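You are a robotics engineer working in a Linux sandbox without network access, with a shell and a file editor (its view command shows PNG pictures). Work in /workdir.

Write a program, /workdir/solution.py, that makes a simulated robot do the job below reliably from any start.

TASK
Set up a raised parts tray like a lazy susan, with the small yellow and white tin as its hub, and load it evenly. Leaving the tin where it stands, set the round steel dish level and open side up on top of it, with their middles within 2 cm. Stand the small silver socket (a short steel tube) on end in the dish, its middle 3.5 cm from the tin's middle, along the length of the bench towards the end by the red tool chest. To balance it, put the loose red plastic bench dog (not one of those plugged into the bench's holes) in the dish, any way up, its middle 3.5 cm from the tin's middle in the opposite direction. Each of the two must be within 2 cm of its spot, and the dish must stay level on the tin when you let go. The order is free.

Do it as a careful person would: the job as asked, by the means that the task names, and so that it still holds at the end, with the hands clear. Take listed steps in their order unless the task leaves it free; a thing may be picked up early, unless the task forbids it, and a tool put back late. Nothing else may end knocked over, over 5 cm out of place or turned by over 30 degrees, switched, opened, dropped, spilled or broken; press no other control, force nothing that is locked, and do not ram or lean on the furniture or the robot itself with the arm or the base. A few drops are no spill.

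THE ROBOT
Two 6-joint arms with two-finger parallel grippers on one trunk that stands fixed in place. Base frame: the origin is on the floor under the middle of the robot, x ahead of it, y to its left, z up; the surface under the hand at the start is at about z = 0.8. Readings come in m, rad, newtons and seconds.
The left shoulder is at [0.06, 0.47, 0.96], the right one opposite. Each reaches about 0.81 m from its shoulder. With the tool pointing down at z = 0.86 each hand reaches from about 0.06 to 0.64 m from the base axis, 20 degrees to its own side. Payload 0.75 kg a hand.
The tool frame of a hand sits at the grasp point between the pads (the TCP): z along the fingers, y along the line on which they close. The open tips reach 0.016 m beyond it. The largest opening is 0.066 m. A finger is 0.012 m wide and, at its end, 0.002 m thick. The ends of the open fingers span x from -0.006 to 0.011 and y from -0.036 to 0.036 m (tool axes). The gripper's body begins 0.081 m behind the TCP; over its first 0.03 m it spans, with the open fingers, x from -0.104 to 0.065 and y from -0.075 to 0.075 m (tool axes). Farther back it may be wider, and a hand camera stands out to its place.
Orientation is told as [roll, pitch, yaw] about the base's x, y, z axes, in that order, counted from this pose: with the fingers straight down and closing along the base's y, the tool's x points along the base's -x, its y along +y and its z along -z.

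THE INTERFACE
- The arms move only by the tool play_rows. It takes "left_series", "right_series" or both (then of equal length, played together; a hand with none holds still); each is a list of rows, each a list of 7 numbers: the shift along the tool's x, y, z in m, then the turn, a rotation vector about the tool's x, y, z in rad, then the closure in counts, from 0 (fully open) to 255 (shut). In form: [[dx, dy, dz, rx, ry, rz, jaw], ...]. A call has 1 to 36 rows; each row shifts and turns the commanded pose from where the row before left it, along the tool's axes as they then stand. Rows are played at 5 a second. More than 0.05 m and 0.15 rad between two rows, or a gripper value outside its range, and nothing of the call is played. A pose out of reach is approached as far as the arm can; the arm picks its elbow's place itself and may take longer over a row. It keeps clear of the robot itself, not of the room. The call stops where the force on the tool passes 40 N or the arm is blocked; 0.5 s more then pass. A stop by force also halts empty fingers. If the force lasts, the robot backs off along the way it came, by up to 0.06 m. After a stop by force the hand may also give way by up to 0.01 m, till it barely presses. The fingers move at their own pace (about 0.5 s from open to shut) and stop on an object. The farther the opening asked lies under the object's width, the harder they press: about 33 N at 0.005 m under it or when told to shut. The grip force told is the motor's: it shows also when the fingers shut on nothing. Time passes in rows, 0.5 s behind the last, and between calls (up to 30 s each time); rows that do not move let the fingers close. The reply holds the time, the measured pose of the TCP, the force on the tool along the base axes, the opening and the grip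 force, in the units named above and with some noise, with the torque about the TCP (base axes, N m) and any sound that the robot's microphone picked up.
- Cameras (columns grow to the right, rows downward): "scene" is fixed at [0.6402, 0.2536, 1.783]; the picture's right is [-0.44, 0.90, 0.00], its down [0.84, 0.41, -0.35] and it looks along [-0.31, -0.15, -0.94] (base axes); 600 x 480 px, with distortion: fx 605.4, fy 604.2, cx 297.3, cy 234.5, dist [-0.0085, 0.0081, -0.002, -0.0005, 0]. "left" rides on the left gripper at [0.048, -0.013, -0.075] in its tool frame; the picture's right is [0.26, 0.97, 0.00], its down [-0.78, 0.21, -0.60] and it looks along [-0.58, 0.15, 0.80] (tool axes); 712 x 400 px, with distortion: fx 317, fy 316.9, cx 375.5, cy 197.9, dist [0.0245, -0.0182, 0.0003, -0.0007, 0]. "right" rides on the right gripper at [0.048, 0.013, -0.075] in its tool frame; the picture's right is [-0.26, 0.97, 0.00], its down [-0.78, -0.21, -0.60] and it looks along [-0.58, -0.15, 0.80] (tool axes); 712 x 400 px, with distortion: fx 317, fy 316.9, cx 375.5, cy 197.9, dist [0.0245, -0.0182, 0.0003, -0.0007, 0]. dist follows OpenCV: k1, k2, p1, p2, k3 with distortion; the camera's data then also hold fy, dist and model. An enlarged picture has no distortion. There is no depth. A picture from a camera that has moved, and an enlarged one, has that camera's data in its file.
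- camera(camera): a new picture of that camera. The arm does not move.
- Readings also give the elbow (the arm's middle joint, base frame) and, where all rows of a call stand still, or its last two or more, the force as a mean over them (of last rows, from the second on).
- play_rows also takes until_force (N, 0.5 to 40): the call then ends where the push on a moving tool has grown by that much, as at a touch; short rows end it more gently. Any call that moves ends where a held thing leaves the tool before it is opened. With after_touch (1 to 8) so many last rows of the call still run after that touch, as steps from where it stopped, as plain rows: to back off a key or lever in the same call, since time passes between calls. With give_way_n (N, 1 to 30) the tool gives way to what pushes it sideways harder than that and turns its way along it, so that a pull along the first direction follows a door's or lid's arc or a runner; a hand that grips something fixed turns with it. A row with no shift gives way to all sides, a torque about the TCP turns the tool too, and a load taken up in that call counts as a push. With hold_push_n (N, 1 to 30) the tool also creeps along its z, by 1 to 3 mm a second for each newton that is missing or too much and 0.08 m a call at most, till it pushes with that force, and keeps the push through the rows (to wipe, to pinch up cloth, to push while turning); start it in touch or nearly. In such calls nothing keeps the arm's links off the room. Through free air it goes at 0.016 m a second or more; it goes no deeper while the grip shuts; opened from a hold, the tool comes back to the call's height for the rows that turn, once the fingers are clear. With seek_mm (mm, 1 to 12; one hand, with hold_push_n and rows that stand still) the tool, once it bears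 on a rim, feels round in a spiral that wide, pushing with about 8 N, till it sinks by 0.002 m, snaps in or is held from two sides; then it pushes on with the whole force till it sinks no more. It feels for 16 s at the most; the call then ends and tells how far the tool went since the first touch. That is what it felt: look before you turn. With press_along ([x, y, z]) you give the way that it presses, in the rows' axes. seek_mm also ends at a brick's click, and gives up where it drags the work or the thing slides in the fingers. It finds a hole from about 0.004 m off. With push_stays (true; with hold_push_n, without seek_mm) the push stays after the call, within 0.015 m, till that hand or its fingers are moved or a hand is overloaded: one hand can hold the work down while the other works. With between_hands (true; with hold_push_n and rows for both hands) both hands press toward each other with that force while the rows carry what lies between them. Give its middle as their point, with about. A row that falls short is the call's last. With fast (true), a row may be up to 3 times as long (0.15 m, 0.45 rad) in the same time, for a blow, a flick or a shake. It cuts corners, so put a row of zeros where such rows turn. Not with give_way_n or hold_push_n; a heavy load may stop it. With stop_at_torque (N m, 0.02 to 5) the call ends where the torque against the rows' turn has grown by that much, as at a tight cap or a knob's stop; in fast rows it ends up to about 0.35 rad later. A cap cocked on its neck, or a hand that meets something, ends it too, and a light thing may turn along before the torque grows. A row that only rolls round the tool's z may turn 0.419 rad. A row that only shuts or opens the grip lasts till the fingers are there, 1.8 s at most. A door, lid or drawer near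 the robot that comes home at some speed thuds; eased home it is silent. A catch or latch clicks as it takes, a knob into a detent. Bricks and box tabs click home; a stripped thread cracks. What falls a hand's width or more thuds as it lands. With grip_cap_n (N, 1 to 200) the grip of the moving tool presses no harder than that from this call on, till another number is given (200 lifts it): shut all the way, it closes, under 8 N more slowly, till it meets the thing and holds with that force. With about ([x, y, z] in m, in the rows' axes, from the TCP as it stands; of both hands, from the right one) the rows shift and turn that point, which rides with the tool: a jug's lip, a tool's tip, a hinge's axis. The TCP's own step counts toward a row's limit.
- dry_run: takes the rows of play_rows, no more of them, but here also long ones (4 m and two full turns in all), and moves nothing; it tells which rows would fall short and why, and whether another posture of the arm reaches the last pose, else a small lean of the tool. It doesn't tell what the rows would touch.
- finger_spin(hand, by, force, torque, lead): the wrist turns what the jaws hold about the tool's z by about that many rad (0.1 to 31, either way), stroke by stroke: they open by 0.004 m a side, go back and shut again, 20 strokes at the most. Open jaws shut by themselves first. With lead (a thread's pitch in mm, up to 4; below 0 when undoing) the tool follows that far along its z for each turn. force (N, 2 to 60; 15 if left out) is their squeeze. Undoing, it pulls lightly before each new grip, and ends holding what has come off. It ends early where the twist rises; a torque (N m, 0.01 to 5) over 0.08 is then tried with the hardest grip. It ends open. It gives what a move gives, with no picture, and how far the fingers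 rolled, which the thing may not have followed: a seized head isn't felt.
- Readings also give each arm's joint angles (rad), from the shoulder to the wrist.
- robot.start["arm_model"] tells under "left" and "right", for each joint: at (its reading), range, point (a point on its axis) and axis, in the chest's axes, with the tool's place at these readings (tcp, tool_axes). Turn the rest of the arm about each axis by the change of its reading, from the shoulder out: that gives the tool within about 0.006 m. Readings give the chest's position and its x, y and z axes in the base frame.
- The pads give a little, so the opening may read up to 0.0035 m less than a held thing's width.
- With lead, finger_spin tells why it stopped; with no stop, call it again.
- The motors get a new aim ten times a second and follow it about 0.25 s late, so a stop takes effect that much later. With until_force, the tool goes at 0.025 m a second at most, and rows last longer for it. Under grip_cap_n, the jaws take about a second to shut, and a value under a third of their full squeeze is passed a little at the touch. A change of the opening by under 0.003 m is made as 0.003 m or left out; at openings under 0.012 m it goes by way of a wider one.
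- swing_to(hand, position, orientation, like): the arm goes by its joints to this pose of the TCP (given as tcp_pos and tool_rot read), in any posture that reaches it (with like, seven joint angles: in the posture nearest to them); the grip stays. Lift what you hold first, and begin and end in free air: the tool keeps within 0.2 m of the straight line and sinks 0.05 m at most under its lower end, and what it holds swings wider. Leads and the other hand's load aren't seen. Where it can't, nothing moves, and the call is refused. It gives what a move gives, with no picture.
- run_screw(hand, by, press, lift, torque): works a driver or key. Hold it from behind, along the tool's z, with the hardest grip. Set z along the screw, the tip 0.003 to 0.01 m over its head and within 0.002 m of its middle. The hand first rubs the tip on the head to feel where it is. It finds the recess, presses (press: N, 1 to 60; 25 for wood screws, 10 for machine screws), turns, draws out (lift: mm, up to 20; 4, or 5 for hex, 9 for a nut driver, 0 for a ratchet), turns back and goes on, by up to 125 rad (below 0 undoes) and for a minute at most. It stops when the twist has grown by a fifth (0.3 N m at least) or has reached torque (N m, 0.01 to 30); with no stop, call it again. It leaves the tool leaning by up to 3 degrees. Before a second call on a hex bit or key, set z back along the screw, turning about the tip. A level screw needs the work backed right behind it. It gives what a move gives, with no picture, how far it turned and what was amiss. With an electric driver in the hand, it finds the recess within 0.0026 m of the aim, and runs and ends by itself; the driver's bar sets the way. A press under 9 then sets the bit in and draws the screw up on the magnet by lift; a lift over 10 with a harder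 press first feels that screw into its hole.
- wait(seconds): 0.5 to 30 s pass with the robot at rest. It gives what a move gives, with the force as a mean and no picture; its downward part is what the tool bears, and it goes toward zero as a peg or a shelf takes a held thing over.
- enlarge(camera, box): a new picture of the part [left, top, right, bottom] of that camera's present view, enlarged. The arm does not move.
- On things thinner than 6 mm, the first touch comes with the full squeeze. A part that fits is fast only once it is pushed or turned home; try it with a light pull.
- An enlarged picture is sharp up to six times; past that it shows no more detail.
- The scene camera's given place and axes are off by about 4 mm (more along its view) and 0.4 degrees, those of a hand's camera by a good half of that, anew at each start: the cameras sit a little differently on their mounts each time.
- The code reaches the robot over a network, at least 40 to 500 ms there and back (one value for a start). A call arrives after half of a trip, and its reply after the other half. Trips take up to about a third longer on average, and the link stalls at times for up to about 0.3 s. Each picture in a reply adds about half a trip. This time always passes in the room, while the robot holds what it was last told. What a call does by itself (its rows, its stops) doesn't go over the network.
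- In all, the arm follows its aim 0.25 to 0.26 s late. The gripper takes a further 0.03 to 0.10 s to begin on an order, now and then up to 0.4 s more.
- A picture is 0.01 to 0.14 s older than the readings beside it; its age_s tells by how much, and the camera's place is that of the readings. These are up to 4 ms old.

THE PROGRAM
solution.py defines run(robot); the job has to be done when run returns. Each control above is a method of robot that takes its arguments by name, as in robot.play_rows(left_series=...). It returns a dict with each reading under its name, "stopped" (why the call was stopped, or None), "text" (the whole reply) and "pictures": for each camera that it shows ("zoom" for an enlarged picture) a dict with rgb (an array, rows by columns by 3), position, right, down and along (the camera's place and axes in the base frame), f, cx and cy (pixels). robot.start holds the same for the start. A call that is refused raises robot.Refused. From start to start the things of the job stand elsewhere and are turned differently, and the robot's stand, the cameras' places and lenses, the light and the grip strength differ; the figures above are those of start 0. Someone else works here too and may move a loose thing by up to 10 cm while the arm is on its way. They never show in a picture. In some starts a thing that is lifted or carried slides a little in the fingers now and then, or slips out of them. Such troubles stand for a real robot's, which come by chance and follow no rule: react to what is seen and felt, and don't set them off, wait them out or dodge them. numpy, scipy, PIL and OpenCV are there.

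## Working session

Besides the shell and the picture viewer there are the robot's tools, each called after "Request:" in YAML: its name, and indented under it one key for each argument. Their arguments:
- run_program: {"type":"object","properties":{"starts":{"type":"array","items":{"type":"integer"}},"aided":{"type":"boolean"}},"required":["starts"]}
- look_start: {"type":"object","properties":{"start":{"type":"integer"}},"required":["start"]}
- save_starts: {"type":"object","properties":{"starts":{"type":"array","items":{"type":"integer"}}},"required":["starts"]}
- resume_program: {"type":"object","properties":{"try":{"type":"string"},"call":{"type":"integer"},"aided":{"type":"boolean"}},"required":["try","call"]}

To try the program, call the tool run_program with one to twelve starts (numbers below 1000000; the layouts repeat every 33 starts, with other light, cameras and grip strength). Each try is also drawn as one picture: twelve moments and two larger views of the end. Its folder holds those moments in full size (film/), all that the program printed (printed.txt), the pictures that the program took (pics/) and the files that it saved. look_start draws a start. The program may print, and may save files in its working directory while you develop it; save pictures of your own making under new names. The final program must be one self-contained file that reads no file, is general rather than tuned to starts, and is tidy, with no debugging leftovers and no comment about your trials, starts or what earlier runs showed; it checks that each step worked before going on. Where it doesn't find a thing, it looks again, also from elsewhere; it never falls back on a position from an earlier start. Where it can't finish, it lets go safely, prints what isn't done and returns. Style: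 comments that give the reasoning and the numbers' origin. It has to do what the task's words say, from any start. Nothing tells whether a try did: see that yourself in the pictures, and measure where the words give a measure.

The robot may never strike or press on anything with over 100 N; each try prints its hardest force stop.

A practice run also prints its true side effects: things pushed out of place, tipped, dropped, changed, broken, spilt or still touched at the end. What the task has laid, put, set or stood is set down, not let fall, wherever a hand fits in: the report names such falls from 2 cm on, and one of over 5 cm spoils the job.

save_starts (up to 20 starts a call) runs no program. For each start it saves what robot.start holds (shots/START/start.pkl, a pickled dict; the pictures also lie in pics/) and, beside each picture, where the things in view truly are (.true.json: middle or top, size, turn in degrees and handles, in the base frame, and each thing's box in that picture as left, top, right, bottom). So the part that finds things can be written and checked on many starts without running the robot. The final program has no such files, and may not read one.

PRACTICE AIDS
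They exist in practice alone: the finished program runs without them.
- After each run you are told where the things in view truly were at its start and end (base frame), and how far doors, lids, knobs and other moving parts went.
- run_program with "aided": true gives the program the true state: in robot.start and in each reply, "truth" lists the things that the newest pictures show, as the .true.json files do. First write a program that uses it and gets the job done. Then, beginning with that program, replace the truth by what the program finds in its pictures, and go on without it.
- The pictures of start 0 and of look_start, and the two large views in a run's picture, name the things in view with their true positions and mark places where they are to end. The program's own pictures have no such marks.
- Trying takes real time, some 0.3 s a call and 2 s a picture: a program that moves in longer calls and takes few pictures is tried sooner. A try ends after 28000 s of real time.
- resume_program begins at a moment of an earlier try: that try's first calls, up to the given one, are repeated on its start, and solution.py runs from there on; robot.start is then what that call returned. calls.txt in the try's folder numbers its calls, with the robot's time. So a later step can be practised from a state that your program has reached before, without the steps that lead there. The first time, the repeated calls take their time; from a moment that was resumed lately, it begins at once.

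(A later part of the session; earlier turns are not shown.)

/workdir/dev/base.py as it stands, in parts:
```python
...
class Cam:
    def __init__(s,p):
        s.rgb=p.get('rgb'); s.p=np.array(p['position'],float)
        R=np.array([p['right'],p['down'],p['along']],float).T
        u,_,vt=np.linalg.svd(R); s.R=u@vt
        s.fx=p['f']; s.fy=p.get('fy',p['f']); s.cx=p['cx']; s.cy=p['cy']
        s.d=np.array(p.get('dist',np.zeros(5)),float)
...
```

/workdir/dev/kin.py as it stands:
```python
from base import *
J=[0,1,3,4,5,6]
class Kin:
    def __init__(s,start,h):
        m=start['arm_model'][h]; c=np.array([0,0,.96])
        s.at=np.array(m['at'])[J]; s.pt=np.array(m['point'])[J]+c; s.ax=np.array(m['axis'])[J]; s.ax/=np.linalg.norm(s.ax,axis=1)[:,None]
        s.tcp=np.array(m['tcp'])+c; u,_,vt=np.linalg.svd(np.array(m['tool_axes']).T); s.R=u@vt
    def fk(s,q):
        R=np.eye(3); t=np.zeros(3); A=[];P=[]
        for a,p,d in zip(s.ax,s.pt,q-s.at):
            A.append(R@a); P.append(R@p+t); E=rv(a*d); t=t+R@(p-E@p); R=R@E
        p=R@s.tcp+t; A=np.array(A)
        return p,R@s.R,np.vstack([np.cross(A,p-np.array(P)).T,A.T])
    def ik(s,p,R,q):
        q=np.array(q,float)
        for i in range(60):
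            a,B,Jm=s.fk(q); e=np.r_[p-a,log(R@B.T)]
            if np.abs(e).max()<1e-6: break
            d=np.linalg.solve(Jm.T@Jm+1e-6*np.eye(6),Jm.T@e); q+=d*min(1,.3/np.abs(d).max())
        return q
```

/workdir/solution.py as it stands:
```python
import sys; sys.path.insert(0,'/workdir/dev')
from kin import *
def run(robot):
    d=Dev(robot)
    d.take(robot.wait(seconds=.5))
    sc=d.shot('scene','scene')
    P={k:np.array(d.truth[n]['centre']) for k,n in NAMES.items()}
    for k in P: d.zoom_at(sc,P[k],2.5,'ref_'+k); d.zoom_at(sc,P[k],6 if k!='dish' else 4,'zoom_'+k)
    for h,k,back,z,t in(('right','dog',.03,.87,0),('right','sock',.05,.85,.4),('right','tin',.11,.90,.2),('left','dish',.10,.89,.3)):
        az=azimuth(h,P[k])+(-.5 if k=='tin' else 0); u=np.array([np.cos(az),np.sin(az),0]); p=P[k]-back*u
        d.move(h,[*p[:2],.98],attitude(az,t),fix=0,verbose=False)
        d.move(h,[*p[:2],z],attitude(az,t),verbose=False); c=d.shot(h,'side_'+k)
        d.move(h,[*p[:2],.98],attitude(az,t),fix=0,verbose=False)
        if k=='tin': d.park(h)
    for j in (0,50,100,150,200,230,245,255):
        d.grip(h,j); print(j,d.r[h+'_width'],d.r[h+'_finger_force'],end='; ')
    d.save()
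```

View /workdir/view/a.png

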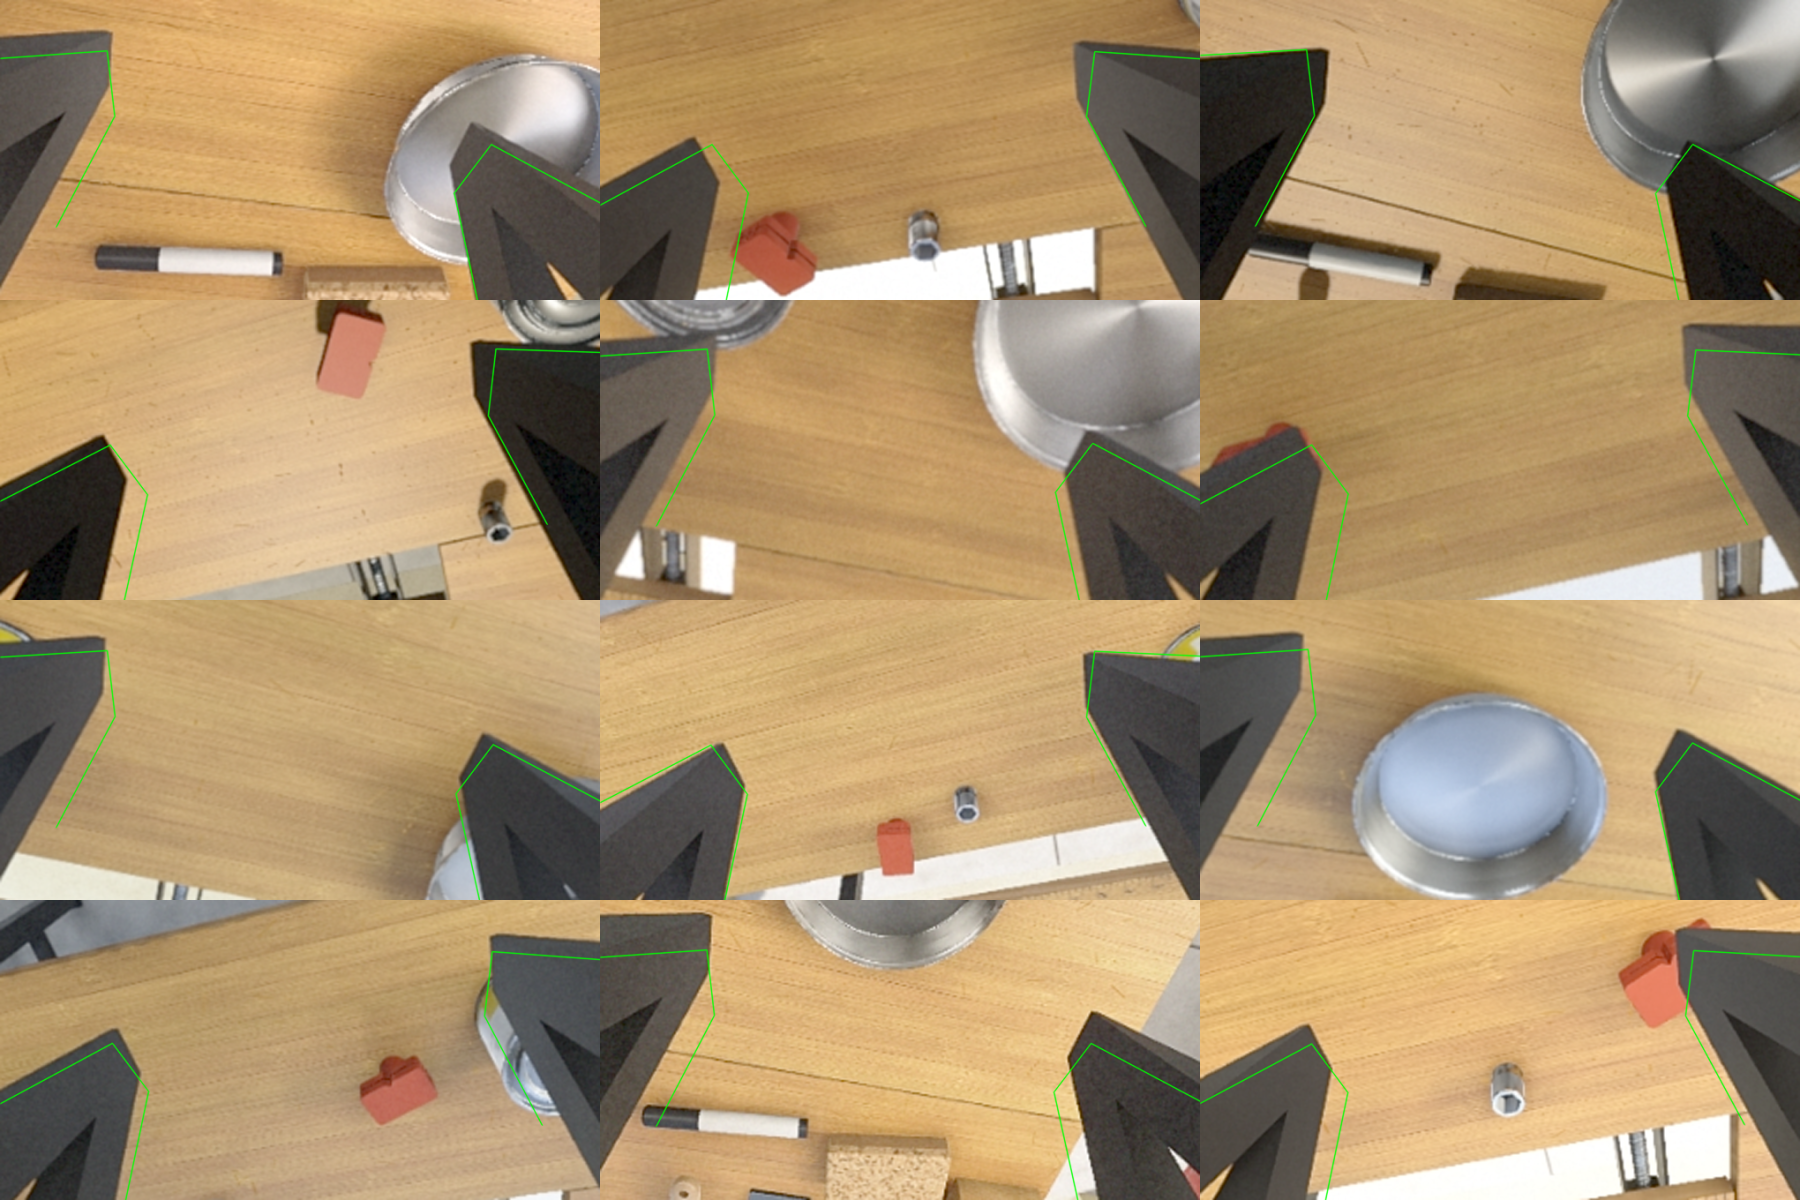

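```bash
mkdir -p /workdir/src && cd /workdir && cat > src/1_geometry.py <<'EOF'
"""Set the steel dish on the tin, then load it with the bench dog and the socket.

The program works in rounds: survey the bench, pick the next thing that is not
at its spot, plan a grasp and a set-down that are in reach and clear of
everything else, and carry them out. Every round begins with a new survey, so a
thing that was moved, has slipped or stands badly is simply dealt with again.

The arms' readings are off by several degrees and millimetres. The wood of the
bench top corrects them: the scene camera maps its grain, and each picture of a
hand camera is matched to that map. All places below are in the map's frame,
which is the base frame as the scene camera gives it. Units are m and rad.
"""
import copy
from dataclasses import dataclass, field, replace

import cv2
import numpy as np
from scipy.optimize import least_squares
from scipy.spatial.transform import Rotation

BENCH = 0.80                         # height of the bench top
UP = np.array([0.0, 0.0, 1.0])
FINGERS_DOWN = np.diag([-1.0, 1.0, -1.0])    # the tool's axes at roll = pitch = yaw = 0

# The task's measures.
SPOT_RADIUS = 0.035
TOLERANCE = 0.02

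# Sizes of the things, measured in close-up pictures.
TIN_RADIUS, TIN_HEIGHT = 0.037, 0.072
STICKER_RADIUS, STICKER_HEIGHT = 0.011, 0.069     # the yellow dot on the tin's lid
DISH_RADIUS, DISH_HEIGHT = 0.075, 0.042
FLOOR_RADIUS, FLOOR_HEIGHT = 0.0625, 0.012        # the dish's floor lies on a thick foot
SOCKET_RADIUS, SOCKET_HEIGHT, BORE_RADIUS = 0.009, 0.028, 0.0069
HEAD = np.array([0.044, 0.027, 0.016])            # the dog is this block on a round peg
PEG_RADIUS, DOG_HEIGHT = 0.0095, 0.041
HEAD_MIDDLE = UP * (DOG_HEIGHT - HEAD[2]) / 2

# The gripper, from the robot's description.
WIDEST = 0.066
TIP = 0.016                          # the fingertips reach this far beyond the TCP
WRIST = 0.2                          # from the wrist's middle to the TCP (arm model)


class Setback(Exception):
    """A step did not work out; the next round starts again from a survey."""


def turn(vector):
    """Rotation matrices of rotation vectors."""
    return Rotation.from_rotvec(vector).as_matrix()


def turn_vector(matrix):
    return Rotation.from_matrix(matrix).as_rotvec()


def unit(vector):
    return vector / (np.linalg.norm(vector, axis=-1, keepdims=True) + 1e-12)


def apart(a, b):
    """Horizontal distance."""
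    return np.linalg.norm((np.asarray(a) - b)[..., :2], axis=-1)


def ramp(value, low, high):
    return np.clip((value - low) / (high - low), 0, 1)


def blur(image, sigma):
    return cv2.GaussianBlur(image, (0, 0), sigma)


def attitude(yaw, tilt=0.0, roll=0.0):
    """Tool axes: fingers down, tilted forward about the closing line, rolled sideways, yawed."""
    return turn(yaw * UP) @ turn([roll, 0, 0]) @ turn([0, -tilt, 0]) @ FINGERS_DOWN


@dataclass
class Pose:
    """A place, and three axes as the columns of a matrix."""
    place: np.ndarray
    axes: np.ndarray = field(default_factory=lambda: np.eye(3))

    def to_world(self, points):
        return self.place + np.asarray(points) @ self.axes.T

    def to_local(self, points):
        return (np.asarray(points) - self.place) @ self.axes

    def carry(self, local):
        """Where a pose given in this frame lies in the world."""
        return replace(local, place=self.to_world(local.place), axes=self.axes @ local.axes)

    def relative(self, pose):
        """A world pose as seen from this frame."""
        return replace(pose, place=self.to_local(pose.place), axes=self.axes.T @ pose.axes)

    def inverse(self):
        return Pose(-self.place @ self.axes, self.axes.T)

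    def shifted(self, shift):
        return replace(self, place=self.place + shift)

    def backed(self, distance):
        return self.shifted(-distance * self.axes[:, 2])

    def angle_to(self, other):
        return np.linalg.norm(turn_vector(self.axes.T @ other.axes))


def ring(radius, height, count=24):
    """A closed circle about the z axis, anticlockwise from above."""
    angle = np.linspace(0, 2 * np.pi, count + 1)
    return np.stack([radius * np.cos(angle), radius * np.sin(angle), np.full(count + 1, height)], -1)


def block(half_x, half_y, low, high):
    return np.array([[x, y, z] for x in (-half_x, half_x) for y in (-half_y, half_y) for z in (low, high)])


def rod(radius, low, high, count=12):
    return np.vstack([ring(radius, low, count), ring(radius, high, count)])


# Each thing as convex parts about its middle, with its own z along its axis.
# The dog's head has rounded corners, hence two blocks that each fall short by 2 mm.
PARTS = {
    "tin": [rod(TIN_RADIUS, -TIN_HEIGHT / 2, TIN_HEIGHT / 2)],
    "dish": [np.vstack([ring(DISH_RADIUS, DISH_HEIGHT / 2), ring(FLOOR_RADIUS, -DISH_HEIGHT / 2)])],
    "socket": [rod(SOCKET_RADIUS, -SOCKET_HEIGHT / 2, SOCKET_HEIGHT / 2)],
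    "dog": [np.vstack([block(HEAD[0] / 2 - x, HEAD[1] / 2 - y, DOG_HEIGHT / 2 - HEAD[2], DOG_HEIGHT / 2)
                       for x, y in ((0, 0.002), (0.002, 0))]),
            rod(PEG_RADIUS, -DOG_HEIGHT / 2, DOG_HEIGHT / 2 - HEAD[2])],
}

# How each thing can rest, as a turn from upright. The dog: on its peg, on its head, on a
# long side, on a short side, or leaning on a short side's edge and the peg's end.
RESTS = {
    "tin": [[0, 0, 0]],
    "dish": [[0, 0, 0]],
    "socket": [[0, 0, 0], [np.pi / 2, 0, 0]],
    "dog": [[0, 0, 0], [np.pi, 0, 0], [np.pi / 2, 0, 0], [0, np.pi / 2, 0],
            [0, np.pi / 2 - np.arctan2(HEAD[0] / 2 - PEG_RADIUS, DOG_HEIGHT - HEAD[2]), 0]],
}


def rod_distance(points, radius, low, high):
    radial = np.hypot(points[..., 0], points[..., 1]) - radius
    axial = np.abs(points[..., 2] - (low + high) / 2) - (high - low) / 2
    return np.hypot(np.maximum(radial, 0), np.maximum(axial, 0)) + np.minimum(np.maximum(radial, axial), 0)


@dataclass
class Thing(Pose):
    """One of the four things at a pose (of its middle), and how well a picture bore that out."""
    name: str = ""
    fit: float = 0.0

    @classmethod
    def resting(cls, name, where, support, rest=(0, 0, 0), yaw=0.0):
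        return cls(np.array([where[0], where[1], 0.0]), turn(yaw * UP) @ turn(rest), name).set_on(support)

    def set_on(self, support):
        return self.shifted(UP * (support - self.foot))

    @property
    def points(self):
        return self.to_world(np.vstack(PARTS[self.name]))

    @property
    def foot(self):
        return self.points[:, 2].min()

    @property
    def top(self):
        return self.points[:, 2].max()

    @property
    def lean(self):
        """Angle between the thing's axis and the vertical, either way up."""
        return np.arccos(min(1.0, abs(self.axes[2, 2])))

    def distance(self, points):
        """From the thing's surface to each point; below zero inside."""
        local = self.to_local(points)
        if self.name == "tin":
            return rod_distance(local, TIN_RADIUS, -TIN_HEIGHT / 2, TIN_HEIGHT / 2)
        if self.name == "socket":
            return rod_distance(local, SOCKET_RADIUS, -SOCKET_HEIGHT / 2, SOCKET_HEIGHT / 2)
        if self.name == "dog":
            over = np.abs(local - HEAD_MIDDLE) - HEAD / 2
            head = np.linalg.norm(np.maximum(over, 0), axis=-1) + np.minimum(over.max(-1), 0)
            return np.minimum(head, rod_distance(local, PEG_RADIUS, -DOG_HEIGHT / 2, HEAD_MIDDLE[2]))
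        # The dish: its foot, and its wall as a thin cone from the floor's edge to the rim.
        floor = FLOOR_HEIGHT - DISH_HEIGHT / 2
        wall = np.array([DISH_RADIUS - 0.002 - FLOOR_RADIUS, DISH_HEIGHT - FLOOR_HEIGHT])
        section = np.stack([np.hypot(local[..., 0], local[..., 1]) - FLOOR_RADIUS, local[..., 2] - floor], -1)
        nearest = np.clip(section @ wall / (wall @ wall), 0, 1)[..., None] * wall
        return np.minimum(np.linalg.norm(section - nearest, axis=-1) - 0.001,
                          rod_distance(local, FLOOR_RADIUS, -DISH_HEIGHT / 2, floor))


# A finger's sections, measured in side views: place along the tool's z, half width,
# and how far its inner and outer faces lie beyond half the opening.
FINGER = np.array([[0.016, 0.005, 0.000, 0.002], [0.008, 0.008, 0.000, 0.005], [0.000, 0.010, 0.001, 0.009],
                   [-0.010, 0.013, 0.002, 0.013], [-0.020, 0.016, 0.002, 0.017], [-0.030, 0.019, 0.003, 0.022],
                   [-0.042, 0.026, 0.004, 0.025], [-0.055, 0.029, 0.005, 0.025]])


def finger_points(opening, side):
    return np.array([[x * half, side * (opening / 2 + face), z] for z, half, inner, outer in FINGER
                     for x in (-1, 0, 1) for face in (inner, outer)])


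def sheet_points(xs, ys, z):
    return np.array([[x, y, z] for x in xs for y in ys])


# The faces of the hand's body that look towards the fingertips, from the same side views.
BODY = np.vstack([
    sheet_points((-0.02, 0, 0.02), np.linspace(-0.078, 0.078, 11), -0.067),       # finger rail
    sheet_points((-0.038, 0.032), np.linspace(-0.078, 0.078, 7), -0.088),         # its back plate
    sheet_points((0.04, 0.054, 0.065), (-0.024, -0.008, 0.008, 0.024), -0.072),   # camera
    sheet_points((-0.117, -0.1), (-0.027, 0, 0.027), -0.097),                     # bracket opposite it
    sheet_points((-0.08, -0.06), (-0.027, 0, 0.027), -0.108),
    ring(0.04, -0.14, 8), ring(0.045, -WRIST, 8)])                                # wrist


def hand_points(opening):
    return np.vstack([finger_points(opening, 1), finger_points(opening, -1), BODY])
EOF
cat > src/2_vision.py <<'EOF'
class View:
    """A picture, the pose of its camera (right, down, along), and maps made from it."""

    def __init__(self, picture):
        self.rgb = np.asarray(picture["rgb"], np.float32)
        self.height, self.width = self.rgb.shape[:2]
        u, _, vt = np.linalg.svd(np.array([picture[k] for k in ("right", "down", "along")], float).T)
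        self.pose = Pose(np.array(picture["position"], float), u @ vt)
        self.focal = np.array([picture["f"], picture.get("fy", picture["f"])], float)
        self.centre = np.array([picture["cx"], picture["cy"]], float)
        self.dist = np.array(picture.get("dist", np.zeros(5)), float)
        self.clear = np.ones((self.height, self.width), np.float32)     # 0 where a finger is in the way
        self._edges = {}

        # Colour ratios hold in sun and shade alike. Warmth is 0.5 to 0.8 for wood, the dog
        # and the sticker, and near 0 for steel. Hue is under 0.25 for the dog's red,
        # 0.45 to 0.7 for wood and about 0.8 for the sticker's yellow.
        r, g, b = cv2.split(blur(self.rgb, 1.0))
        warmth = (r - b) / (r + 6)
        hue = (g - b) / (np.maximum(r - b, 0) + 3)
        self.grey = ramp(warmth, 0.42, 0.2)
        self.red = ramp(warmth, 0.25, 0.4) * ramp(hue, 0.38, 0.24)
        self.yellow = ramp(warmth, 0.15, 0.3) * ramp(hue, 0.5, 0.65)
        self.wood = (1 - self.grey) * (1 - self.red)

    def seen_from(self, pose):
        other = copy.copy(self)
        other.pose = pose
        return other

    def project(self, points):
        local = self.pose.to_local(points)
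        depth = np.maximum(local[..., 2], 1e-3)
        x, y = local[..., 0] / depth, local[..., 1] / depth
        if self.dist.any():
            k1, k2, p1, p2, k3 = self.dist
            r2 = np.minimum(x * x + y * y, 2.5)      # the lens model only holds inside the picture
            gain = 1 + r2 * (k1 + r2 * (k2 + r2 * k3))
            x, y = (x * gain + 2 * p1 * x * y + p2 * (r2 + 2 * x * x),
                    y * gain + p1 * (r2 + 2 * y * y) + 2 * p2 * x * y)
        return np.stack([x, y], -1) * self.focal + self.centre

    def on_level(self, pixels, height):
        """Where the rays through these pixels meet a level plane."""
        pixels = np.asarray(pixels, float)
        flat = cv2.undistortPoints(((pixels - self.centre) / self.focal).reshape(-1, 1, 2), np.eye(3), self.dist)
        rays = np.concatenate([flat.reshape(pixels.shape), np.ones(pixels.shape[:-1] + (1,))], -1) @ self.pose.axes.T
        return self.pose.place + rays * (height - self.pose.place[2]) / np.minimum(rays[..., 2:], -1e-3)

    def pixels_per_metre(self, place):
        return self.focal[0] / max(self.pose.to_local(place)[2], 0.03)

    def sample(self, image, points):
        """The image's values at a 2-D array of world points; 0 outside the picture."""
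        pixels = np.clip(self.project(points), -9, 9999).astype(np.float32)
        return cv2.remap(image, pixels[..., 0], pixels[..., 1], cv2.INTER_LINEAR)

    def shows(self, points):
        """The share of these points that are in the picture and not behind a finger."""
        return float(self.sample(self.clear, np.reshape(points, (1, -1, 3))).mean())

    def hide(self, points):
        """Mark a convex body that stands in front of everything else."""
        hull = cv2.convexHull(np.clip(self.project(points), -5000, 5000).astype(np.int32))
        cv2.fillConvexPoly(self.clear, hull, 0)
        cv2.polylines(self.clear, [hull], True, 0, 5)

    def edges(self, sigma):
        """Per pixel: the colour gradient's strength and direction, and the gradient of greyness."""
        sigma = float(2 ** (np.round(2 * np.log2(np.clip(sigma, 1, 8))) / 2))
        if sigma not in self._edges:
            def slopes(image):
                return [cv2.Sobel(image, cv2.CV_32F, *d, scale=sigma / 8) for d in ((1, 0), (0, 1))]
            gx, gy = slopes(blur(np.log(blur(self.rgb, 0.7) + 10), sigma))
            xx, xy, yy = (gx * gx).mean(2), (gx * gy).mean(2), (gy * gy).mean(2)
            # A step of 12 % in brightness has a slope of 0.05 and counts half: wood grain and
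            # noise stay below that, and no single glint outweighs the rest of an outline.
            strength = np.sqrt(xx + yy) + 1e-6
            weight = 1 / (strength * (strength + 0.05))
            maps = [(xx - yy) * weight, 2 * xy * weight, *slopes(blur(self.grey, sigma))]
            self._edges[sigma] = np.dstack(maps).reshape(-1, 4)
        return self._edges[sigma]

    def support(self, lines, sigma):
        """How well the picture bears out polylines (trials x points x 3), each from about 0 to 1.

        Returns the match with edges of any kind, and that with a step from steel on the
        line's left to wood on its right. Hidden parts count neither for nor against.
        """
        pixels = self.project(lines)
        along = unit(np.diff(pixels, axis=-2))
        x, y = np.moveaxis(np.rint((pixels[:, 1:] + pixels[:, :-1]) / 2), -1, 0)
        inside = (x >= 0) & (x < self.width) & (y >= 0) & (y < self.height)
        index = np.where(inside, y * self.width + x, 0).astype(np.intp)
        seen = self.clear.ravel()[index] * inside
        maps = self.edges(sigma)[index]
        nx, ny = along[..., 1], -along[..., 0]
        edge = maps[..., 0] * (nx * nx - ny * ny) + maps[..., 1] * 2 * nx * ny
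        step = (maps[..., 2] * nx + maps[..., 3] * ny) / 0.35       # slope of a full, slightly soft step
        count = 0.85 * seen.sum(-1) + 0.15 * seen.shape[-1]
        return (edge * seen).sum(-1) / count, (step * seen).sum(-1) / count


def placed(points, places, axes):
    """Local points at each of many trial poses."""
    return places[:, None] + points @ axes.transpose(0, 2, 1)


def rate_dish(view, places, axes, sigma):
    rim, step = view.support(placed(ring(DISH_RADIUS, DISH_HEIGHT / 2 - 0.0005, 90), places, axes), sigma)
    floor, _ = view.support(placed(ring(FLOOR_RADIUS, FLOOR_HEIGHT - DISH_HEIGHT / 2, 60), places, axes), sigma)
    return 0.35 * rim + 0.4 * step + 0.25 * floor


def rate_tin(view, places, axes, sigma):
    rim, step = view.support(placed(ring(TIN_RADIUS - 0.0003, TIN_HEIGHT / 2 - 0.001, 60), places, axes), sigma)
    dot, hole = view.support(placed(ring(STICKER_RADIUS, STICKER_HEIGHT - TIN_HEIGHT / 2), places, axes), sigma)
    return 0.3 * rim + 0.25 * step + 0.2 * dot - 0.25 * hole


def rate_socket(view, places, axes, sigma):
    """The outline of a tube: both rings of the end that faces the camera, two sides, the far end's arc."""
    eye = view.pose.place - places
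    facing = np.sum(unit(eye) * axes[:, :, 2], -1)
    axis = axes[:, :, 2] * np.where(facing < 0, -1, 1)[:, None]
    side = unit(np.cross(axis, eye))
    frame = np.stack([np.cross(side, axis), side, axis], -1)
    near, far = ring(SOCKET_RADIUS, SOCKET_HEIGHT / 2), ring(SOCKET_RADIUS, -SOCKET_HEIGHT / 2)
    outline = np.vstack([near[6:18], np.linspace(near[18], far[18], 8, endpoint=False), far[18:24], far[:6],
                         np.linspace(far[6], near[6], 9)])
    edge, step = view.support(placed(outline, places, frame), sigma)
    end, _ = view.support(placed(near, places, frame), sigma)
    bore, _ = view.support(placed(ring(BORE_RADIUS, SOCKET_HEIGHT / 2), places, frame), sigma)
    share = 0.5 * ramp(np.abs(facing), 0.1, 0.5)        # seen from the side, the end shows no rings
    return (1 - share) * edge + share * (end + bore) / 2 + 0.3 * step


def rate_dog(view, places, axes, sigma):
    """Overlap (intersection over union) of the dog's silhouette with the red around it."""
    scale = min(1.0, 2.0 / sigma)
    size = int(view.pixels_per_metre(places[0]) * 0.09 * scale) + 1
    corner = view.project(places[0]) - size / 2 / scale
    window = np.array([[scale, 0, -corner[0] * scale], [0, scale, -corner[1] * scale]])
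    clear = cv2.warpAffine(view.clear, window, (size, size))
    red = cv2.warpAffine(view.red, window, (size, size)) * clear
    parts = [((view.project(placed(part, places, axes)) - corner) * scale * 16).astype(np.int32)
             for part in PARTS["dog"]]
    rates, red_area = [], red.sum()
    for outlines in zip(*parts):
        mask = np.zeros((size, size), np.uint8)
        for outline in outlines:
            cv2.fillConvexPoly(mask, cv2.convexHull(outline), 1, shift=4)
        common, area = (cv2.mean(image, mask)[0] * cv2.countNonZero(mask) for image in (red, clear))
        rates.append(common / (area + red_area - common + 1))
    return np.array(rates)


RATE = {"dish": rate_dish, "tin": rate_tin, "socket": rate_socket, "dog": rate_dog}
# Least rating at which a thing counts as seen: between those of true and of false finds.
SEEN = {"dish": 0.35, "tin": 0.35, "socket": 0.33, "dog": 0.72}


def search(rate, spread, rounds, count):
    """Maximise rate(trials, fineness) around zero by the cross-entropy method.

    The fineness runs from 0 to 1 over the rounds, so that a coarse look leads into a sharp one.
    """
    random = np.random.default_rng(0)
    free = np.flatnonzero(spread)
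    best, shape = np.zeros(len(spread)), np.eye(len(free))
    for fineness in np.minimum(1, np.linspace(0, 1.4, rounds)):
        steps = random.multivariate_normal(np.zeros(len(free)), shape, count)
        steps[0] = 0
        trials = np.tile(best, (count, 1))
        trials[:, free] += steps * spread[free]
        rates = rate(trials, fineness)
        order = np.argsort(-rates)
        best = trials[order[0]]
        elite = steps[order[:count // 8]] - steps[order[0]]
        shape = 0.8 * elite.T @ elite / len(elite) + 0.08 * shape
    return best, float(rates[order[0]])


def refine(thing, views, shift, twist=(0, 0, 0), frame=np.eye(3), rounds=9):
    """Fit a thing to pictures. shift and twist: how far it may be off along and about the frame's axes."""
    def poses(trials):
        return thing.place + trials[:, :3] @ frame.T, turn(trials[:, 3:] @ frame.T) @ thing.axes

    def rate(trials, fineness):
        coarse = np.clip(max(shift) / 3, 0.0008, 0.003 if thing.name != "socket" else 0.0012)
        detail = coarse ** (1 - fineness) * 0.0004 ** fineness
        return np.mean([RATE[thing.name](view, *poses(trials), detail * view.pixels_per_metre(thing.place))
                        for view in views], 0)

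    best, fit = search(rate, np.array([*shift, *twist], float), rounds, 100 if thing.name == "dog" else 400)
    places, axes = poses(best[None])
    return replace(thing, place=places[0], axes=axes[0], fit=fit)


def fit_resting(name, views, near, support, doubt):
    """The best of a thing's ways to rest on a level support, within about doubt of the sight line to near."""
    pixel = views[0].project(near)
    tries = []
    for rest in RESTS[name]:
        round_about_vertical = name != "dog" and not any(rest)
        yaws = [0.0] if round_about_vertical else np.arange(12) * np.pi / 6
        guesses = [Thing.resting(name, near, support, rest, yaw) for yaw in yaws]
        place = views[0].on_level(pixel, guesses[0].place[2])
        twist = (0, 0, 0 if round_about_vertical else 0.25)
        if len(guesses) > 1:
            rates = RATE[name](views[0], np.tile(place, (len(yaws), 1)), np.array([g.axes for g in guesses]),
                               0.0012 * views[0].pixels_per_metre(place))
            guesses = [guesses[i] for i in np.argsort(-rates)[:2]] if name == "dog" else guesses[:6]
        tries += [refine(replace(guess, place=place), views, (doubt, doubt, 0), twist) for guess in guesses]
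    return max(tries, key=lambda thing: thing.fit)


# Where things are looked for: the part of the bench that an arm can reach, in 2 mm cells.
CELL = 0.002
SEARCH_X, SEARCH_Y = np.arange(0.2, 0.76, CELL), np.arange(-0.76, 0.76, CELL)


def level_grid(xs, ys, height):
    return np.dstack([*np.meshgrid(xs, ys, indexing="ij"), np.full((len(xs), len(ys)), height)])


def ring_mean(image, inner, outer):
    """The mean over a ring about each cell."""
    offsets = np.arange(-int(outer / CELL), int(outer / CELL) + 1) * CELL
    radius = np.hypot(*np.meshgrid(offsets, offsets))
    kernel = ((radius >= inner) & (radius <= outer)).astype(np.float32)
    return cv2.filter2D(image, -1, kernel / kernel.sum(), borderType=cv2.BORDER_CONSTANT)


def sightings(name, view, support, count):
    """The likeliest places of a thing in a wide view, by its colour and size, best first."""
    height = support + {"dish": DISH_HEIGHT, "tin": STICKER_HEIGHT, "socket": 0.018, "dog": 0.025}[name]
    grid = level_grid(SEARCH_X, SEARCH_Y, height)
    grey, wood = (view.sample(image * view.clear, grid) for image in (view.grey, view.wood))
    if name == "dish":
        likely = ring_mean(grey, 0, 0.07) * ring_mean(grey, 0.062, 0.072) * ring_mean(wood, 0.078, 0.088)
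    elif name == "tin":
        likely = ring_mean(1 - grey, 0, 0.008) * ring_mean(grey, 0.015, 0.034) ** 2
        likely *= ring_mean(view.sample(view.yellow * view.clear, grid), 0, 0.008) + 0.2
    elif name == "socket":
        likely = ring_mean(grey, 0, 0.008) * ring_mean(wood, 0.014, 0.022) ** 2
    else:
        red = view.sample(view.red * view.clear, grid)
        likely = ring_mean(red, 0, 0.022) * (0.3 + ring_mean(1 - red, 0.035, 0.045)) * (0.5 + ring_mean(wood, 0.03, 0.05))
    found = []
    while len(found) < count and likely.max() > 0.03:
        found.append(grid[np.unravel_index(likely.argmax(), likely.shape)])
        likely[apart(grid, found[-1]) < (0.025 if name == "socket" else 0.045)] = 0
    return found


class GrainMap:
    """The bench top's grain and scratches as seen from straight above."""

    STEP = 0.0005                    # about one pixel of a hand camera over the bench
    CORNER = np.array([0.15, -0.9])
    SHAPE = (1600, 3600)
    PATCH = 24                       # half the side of a matched patch, in cells

    def __init__(self):
        self.grain = np.zeros(self.SHAPE, np.float32)
        self.known = np.zeros(self.SHAPE, bool)

    def flatten(self, view, low, high):
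        """A view's grain between two corner cells, freed of the light; and where it is wood."""
        grid = level_grid(*(self.CORNER[k] + self.STEP * np.arange(low[k], high[k]) for k in (0, 1)), BENCH)
        wood = view.sample(view.wood * view.clear * (view.rgb[..., 0] > 14), grid)
        wood = cv2.erode((blur(wood, 1.5) > 0.5).astype(np.float32), np.ones((7, 7), np.uint8))
        light = np.log(view.sample(view.rgb, grid) @ np.float32([0.3, 0.6, 0.1]) + 4)
        grain = (blur(light, 1) - blur(light * wood, 3) / (blur(wood, 3) + 1e-4)) * wood
        # Long streaks would match anywhere along the bench, so most of them is taken out.
        grain = (grain - 0.7 * cv2.GaussianBlur(grain, (0, 0), sigmaX=10, sigmaY=0.01)) * wood
        return grain / np.sqrt(blur(grain * grain, 5) / (blur(wood, 5) + 1e-3) + 1e-5), wood > 0, grid

    def cell(self, place):
        return np.clip(((np.asarray(place)[..., :2] - self.CORNER) / self.STEP).astype(int), 0, self.SHAPE)

    def add(self, view):
        cells = self.cell(view.on_level([[x, y] for x in (0, view.width) for y in (0, view.height)], BENCH))
        low, high = cells.min(0), cells.max(0)
        if (high - low).min() > 20:
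            grain, wood, _ = self.flatten(view, low, high)
            window = np.s_[low[0]:high[0], low[1]:high[1]]
            np.copyto(self.grain[window], grain, where=wood & ~self.known[window])
            self.known[window] |= wood

    def matches(self, view, reach):
        """Pairs of places: where the view puts a patch of wood, and where the map has it."""
        ahead = view.pose.place + 0.12 * unit(view.pose.axes[:, 2] * [1, 1, 0])
        low = np.clip(self.cell(ahead) - 400, 0, np.array(self.SHAPE) - 800)
        grain, wood, grid = self.flatten(view, low, low + 800)
        half, wide = self.PATCH, self.PATCH + reach
        seen, mapped = [], []
        for i in range(half, 800 - half, half):
            for j in range(half, 800 - half, half):
                a, b = low + (i, j)
                patch = np.s_[i - half:i + half, j - half:j + half]
                if (wood[patch].mean() < 0.7 or not (wide <= a <= self.SHAPE[0] - wide and wide <= b <= self.SHAPE[1] - wide)
                        or self.known[a - half:a + half, b - half:b + half].mean() < 0.3):
                    continue
                match = cv2.matchTemplate(self.grain[a - wide:a + wide, b - wide:b + wide], grain[patch], cv2.TM_CCORR)
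                _, peak, _, (x, y) = cv2.minMaxLoc(match)
                if 0 < x < 2 * reach and 0 < y < 2 * reach and peak > 0.2 * np.sum(grain[patch] ** 2):
                    # A parabola through the peak and its neighbours gives the fraction of a cell.
                    before, after = match[[y - 1, y], [x, x - 1]], match[[y + 1, y], [x, x + 1]]
                    offset = np.array([y, x]) - reach + 0.5 * (before - after) / (before + after - 2 * peak - 1e-6)
                    seen.append(grid[i, j])
                    mapped.append(grid[i, j, :2] + offset * self.STEP)
        return np.reshape(seen, (-1, 3)), np.reshape(mapped, (-1, 2))

    def locate(self, view, trust):
        """The pose of a hand's camera that lines its picture up with the map, or None.

        trust: how far the view's own pose may be off (rad, m). It settles what a small patch of wood leaves open.
        """
        def pose_at(x):
            return Pose(view.pose.place + x[3:], turn(x[:3]) @ view.pose.axes)

        def misses(x, rays, mapped):
            pose = pose_at(x)
            rays = rays @ pose.axes.T
            return (pose.place + rays * (BENCH - pose.place[2]) / rays[:, 2:])[:, :2] - mapped

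        def cost(x, rays, mapped):
            return np.r_[misses(x, rays, mapped).ravel() / self.STEP, x / np.repeat(trust, 3)]

        x = np.zeros(6)
        for reach in (int(2 * (trust[1] + 0.15 * trust[0]) / self.STEP) + 10, 12, 5):
            seen, mapped = self.matches(view.seen_from(pose_at(x)), reach)
            if len(seen) >= 12 and reach > 12:
                _, agree = cv2.estimateAffine2D(np.float32(seen[:, :2]), np.float32(mapped),
                                                ransacReprojThreshold=0.002, maxIters=5000)
                seen, mapped = seen[agree.ravel() > 0], mapped[agree.ravel() > 0]
            if len(seen) < 8:
                return None
            rays = pose_at(x).to_local(seen)
            x = least_squares(cost, x, args=(rays, mapped), loss="cauchy").x
        # By chance about one patch in ten would land this near; a true match has nearly all of them.
        good = np.linalg.norm(misses(x, rays, mapped), axis=1) < 0.0006
        return pose_at(x) if good.sum() >= 20 and good.mean() > 0.6 else None
EOF
cat > dev/build.py <<'EOF'
import glob,sys
src='\n\n'.join(open(f).read().rstrip('\n')+'\n' for f in sorted(glob.glob('/workdir/src/[0-9]_*.py')))
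open('/workdir/dev/sol.py','w').write(src)
if len(sys.argv)>1:
    open('/workdir/solution.py','w').write(src if sys.argv[1]=='final' else "import sys; sys.path.insert(0,'/workdir/dev')\nfrom harness import run\n")
EOF
python3 dev/build.py; cat > dev/t_coarse.py <<'EOF'
import sys; sys.path.insert(0,'/workdir/dev')
from sol import *
import pickle,json,time
N=dict(dish='steel parts dish',tin='small wax polish tin',socket='thirteen millimetre socket',dog='bench dog')
for i in map(int,sys.argv[1:]):
    s=pickle.load(open(f'shots/{i}/start.pkl','rb')); T={t['name']:t for t in json.load(open(f'shots/{i}/pics/000_scene.true.json'))['things']}
    v=View(s['pictures']['scene']); o=f'{i:3d}'
    for k,n in N.items():
        if n not in T: o+=f' {k} hidden'; continue
        c=sightings(k,v,BENCH,8); d=[apart(p,T[n]['centre']) for p in c]
        j=int(np.argmin(d)); f=fit_resting(k,[v],c[j],BENCH,.004)
        o+=f' | {k} #{j} {d[j]*1e3:3.0f} fit {f.fit:.2f} {((f.place-T[n]["centre"])*1e3).round().astype(int)}'
    print(o)
EOF
time python3 dev/t_coarse.py $(seq 0 19)
```

```text
  0 | dish #0   9 fit 0.66 [ 8 -2  0] | tin #0   9 fit 0.61 [ 9 -3  0] | socket #0  11 fit 0.84 [10 -5  0] | dog #0  11 fit 0.88 [ 9 -3  1]
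  1 | dish #0   3 fit 0.51 [-4  0  0] | tin #0   5 fit 0.55 [-1  2  0] | socket #3   5 fit 0.65 [-4  1  0] | dog #0   3 fit 0.84 [  1 -10   1]
  2 | dish #0  18 fit 0.65 [-19  -3   0] | tin #0  17 fit 0.52 [-18  -5   0] | socket #1  17 fit 0.91 [-17  -4   0] | dog #0  20 fit 0.88 [-21  -9   1]
  3 | dish #0  10 fit 0.48 [-8 -1  0] | tin #0   8 fit 0.68 [-8 -1  0] | socket #0  12 fit 0.77 [-9  0  0] | dog #0   6 fit 0.88 [-7  0  1]
  4 | dish #0   5 fit 0.35 [3 1 0] | tin #0   3 fit 0.60 [1 2 0] | socket #0   1 fit 0.67 [0 1 0] | dog #0   4 fit 0.89 [-4 -6  1]
  5 | dish #0   3 fit 0.68 [0 2 0] | tin #0   3 fit 0.67 [1 1 0] | socket #4   3 fit 0.84 [2 1 0] | dog #0   1 fit 0.90 [1 1 1]
  6 | dish #0   3 fit 0.72 [ 1 -1  0] | tin #0   2 fit 0.63 [0 2 0] | socket #0   5 fit 0.79 [-2  2  0] | dog #0   1 fit 0.89 [ 6 -4  1]
  7 | dish #0   4 fit 0.73 [-4 -4  0] | tin #0   5 fit 0.63 [-2 -2  0] | socket #0   5 fit 0.80 [-4 -2  0] | dog #0   8 fit 0.87 [ -5 -11   1]
  8 | dish #0  10 fit 0.66 [-10   0   0] | tin #0   9 fit 0.51 [-9  0  0] | socket #1   6 fit 0.93 [-8  0  0] | dog #0  11 fit 0.89 [-16   0   1]
  9 | dish #0   7 fit 0.37 [3 6 0] | tin #0   7 fit 0.54 [3 6 0] | socket #0  11 fit 0.92 [1 9 0] | dog #0   7 fit 0.87 [1 4 1]
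 10 | dish #0   4 fit 0.27 [-1  3  0] | tin #0   3 fit 0.56 [2 3 0] | socket #2   9 fit 0.75 [1 7 0] | dog #0   5 fit 0.90 [0 5 1]
 11 | dish #0   4 fit 0.56 [-3 -3  0] | tin #0   2 fit 0.66 [ 1 -3  0] | socket #1   2 fit 0.78 [-1 -3  0] | dog #0   5 fit 0.90 [-6 -6  1]
 12 | dish #0   6 fit 0.69 [5 1 0] | tin #0   6 fit 0.68 [ 6 -1  0] | socket #3   6 fit 0.79 [7 0 0] | dog #0   9 fit 0.86 [ 6 -1  1]
 13 | dish #0   3 fit 0.68 [-3  2  0] | tin #0   4 fit 0.67 [-3  2  0] | socket #2   8 fit 0.81 [-3  1  0] | dog #0   3 fit 0.90 [-3  2  1]
 14 | dish #0   5 fit 0.68 [ 5 -1  0] | tin #0   7 fit 0.63 [6 0 0] | socket #0   9 fit 0.80 [7 2 0] | dog #0   5 fit 0.85 [ 4 -3  1]
 15 | dish #0   3 fit 0.32 [-2  2  0] | tin #0   5 fit 0.67 [0 5 0] | socket #3 177 fit 0.63 [170 -15   0] | dog #0   4 fit 0.88 [1 7 1]
 16 | dish #0  11 fit 0.71 [-10  -4   0] | tin #0  11 fit 0.67 [-9 -4  0] | socket #0  10 fit 0.85 [-10  -6   0] | dog #0  15 fit 0.92 [-12  -8   1]
 17 | dish #0   3 fit 0.67 [-2 -1  0] | tin #0   2 fit 0.62 [ 0 -1  0] | socket #0   6 fit 0.79 [ 0 -1  0] | dog #0   3 fit 0.90 [ 0 -1  1]
 18 | dish #0   6 fit 0.69 [-5 -1  0] | tin #0   6 fit 0.58 [-7  1  0] | socket #1   9 fit 0.80 [-8 -1  0] | dog #0  11 fit 0.68 [-11  -1   1]
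 19 | dish #0  12 fit 0.68 [  1 -12   0] | tin #0  10 fit 0.69 [  4 -11   0] | socket #2   8 fit 0.77 [  3 -12   0] | dog #0  15 fit 0.90 [  5 -11   1]
real	0m19.518s
user	0m18.887s
sys	0m0.562s
```

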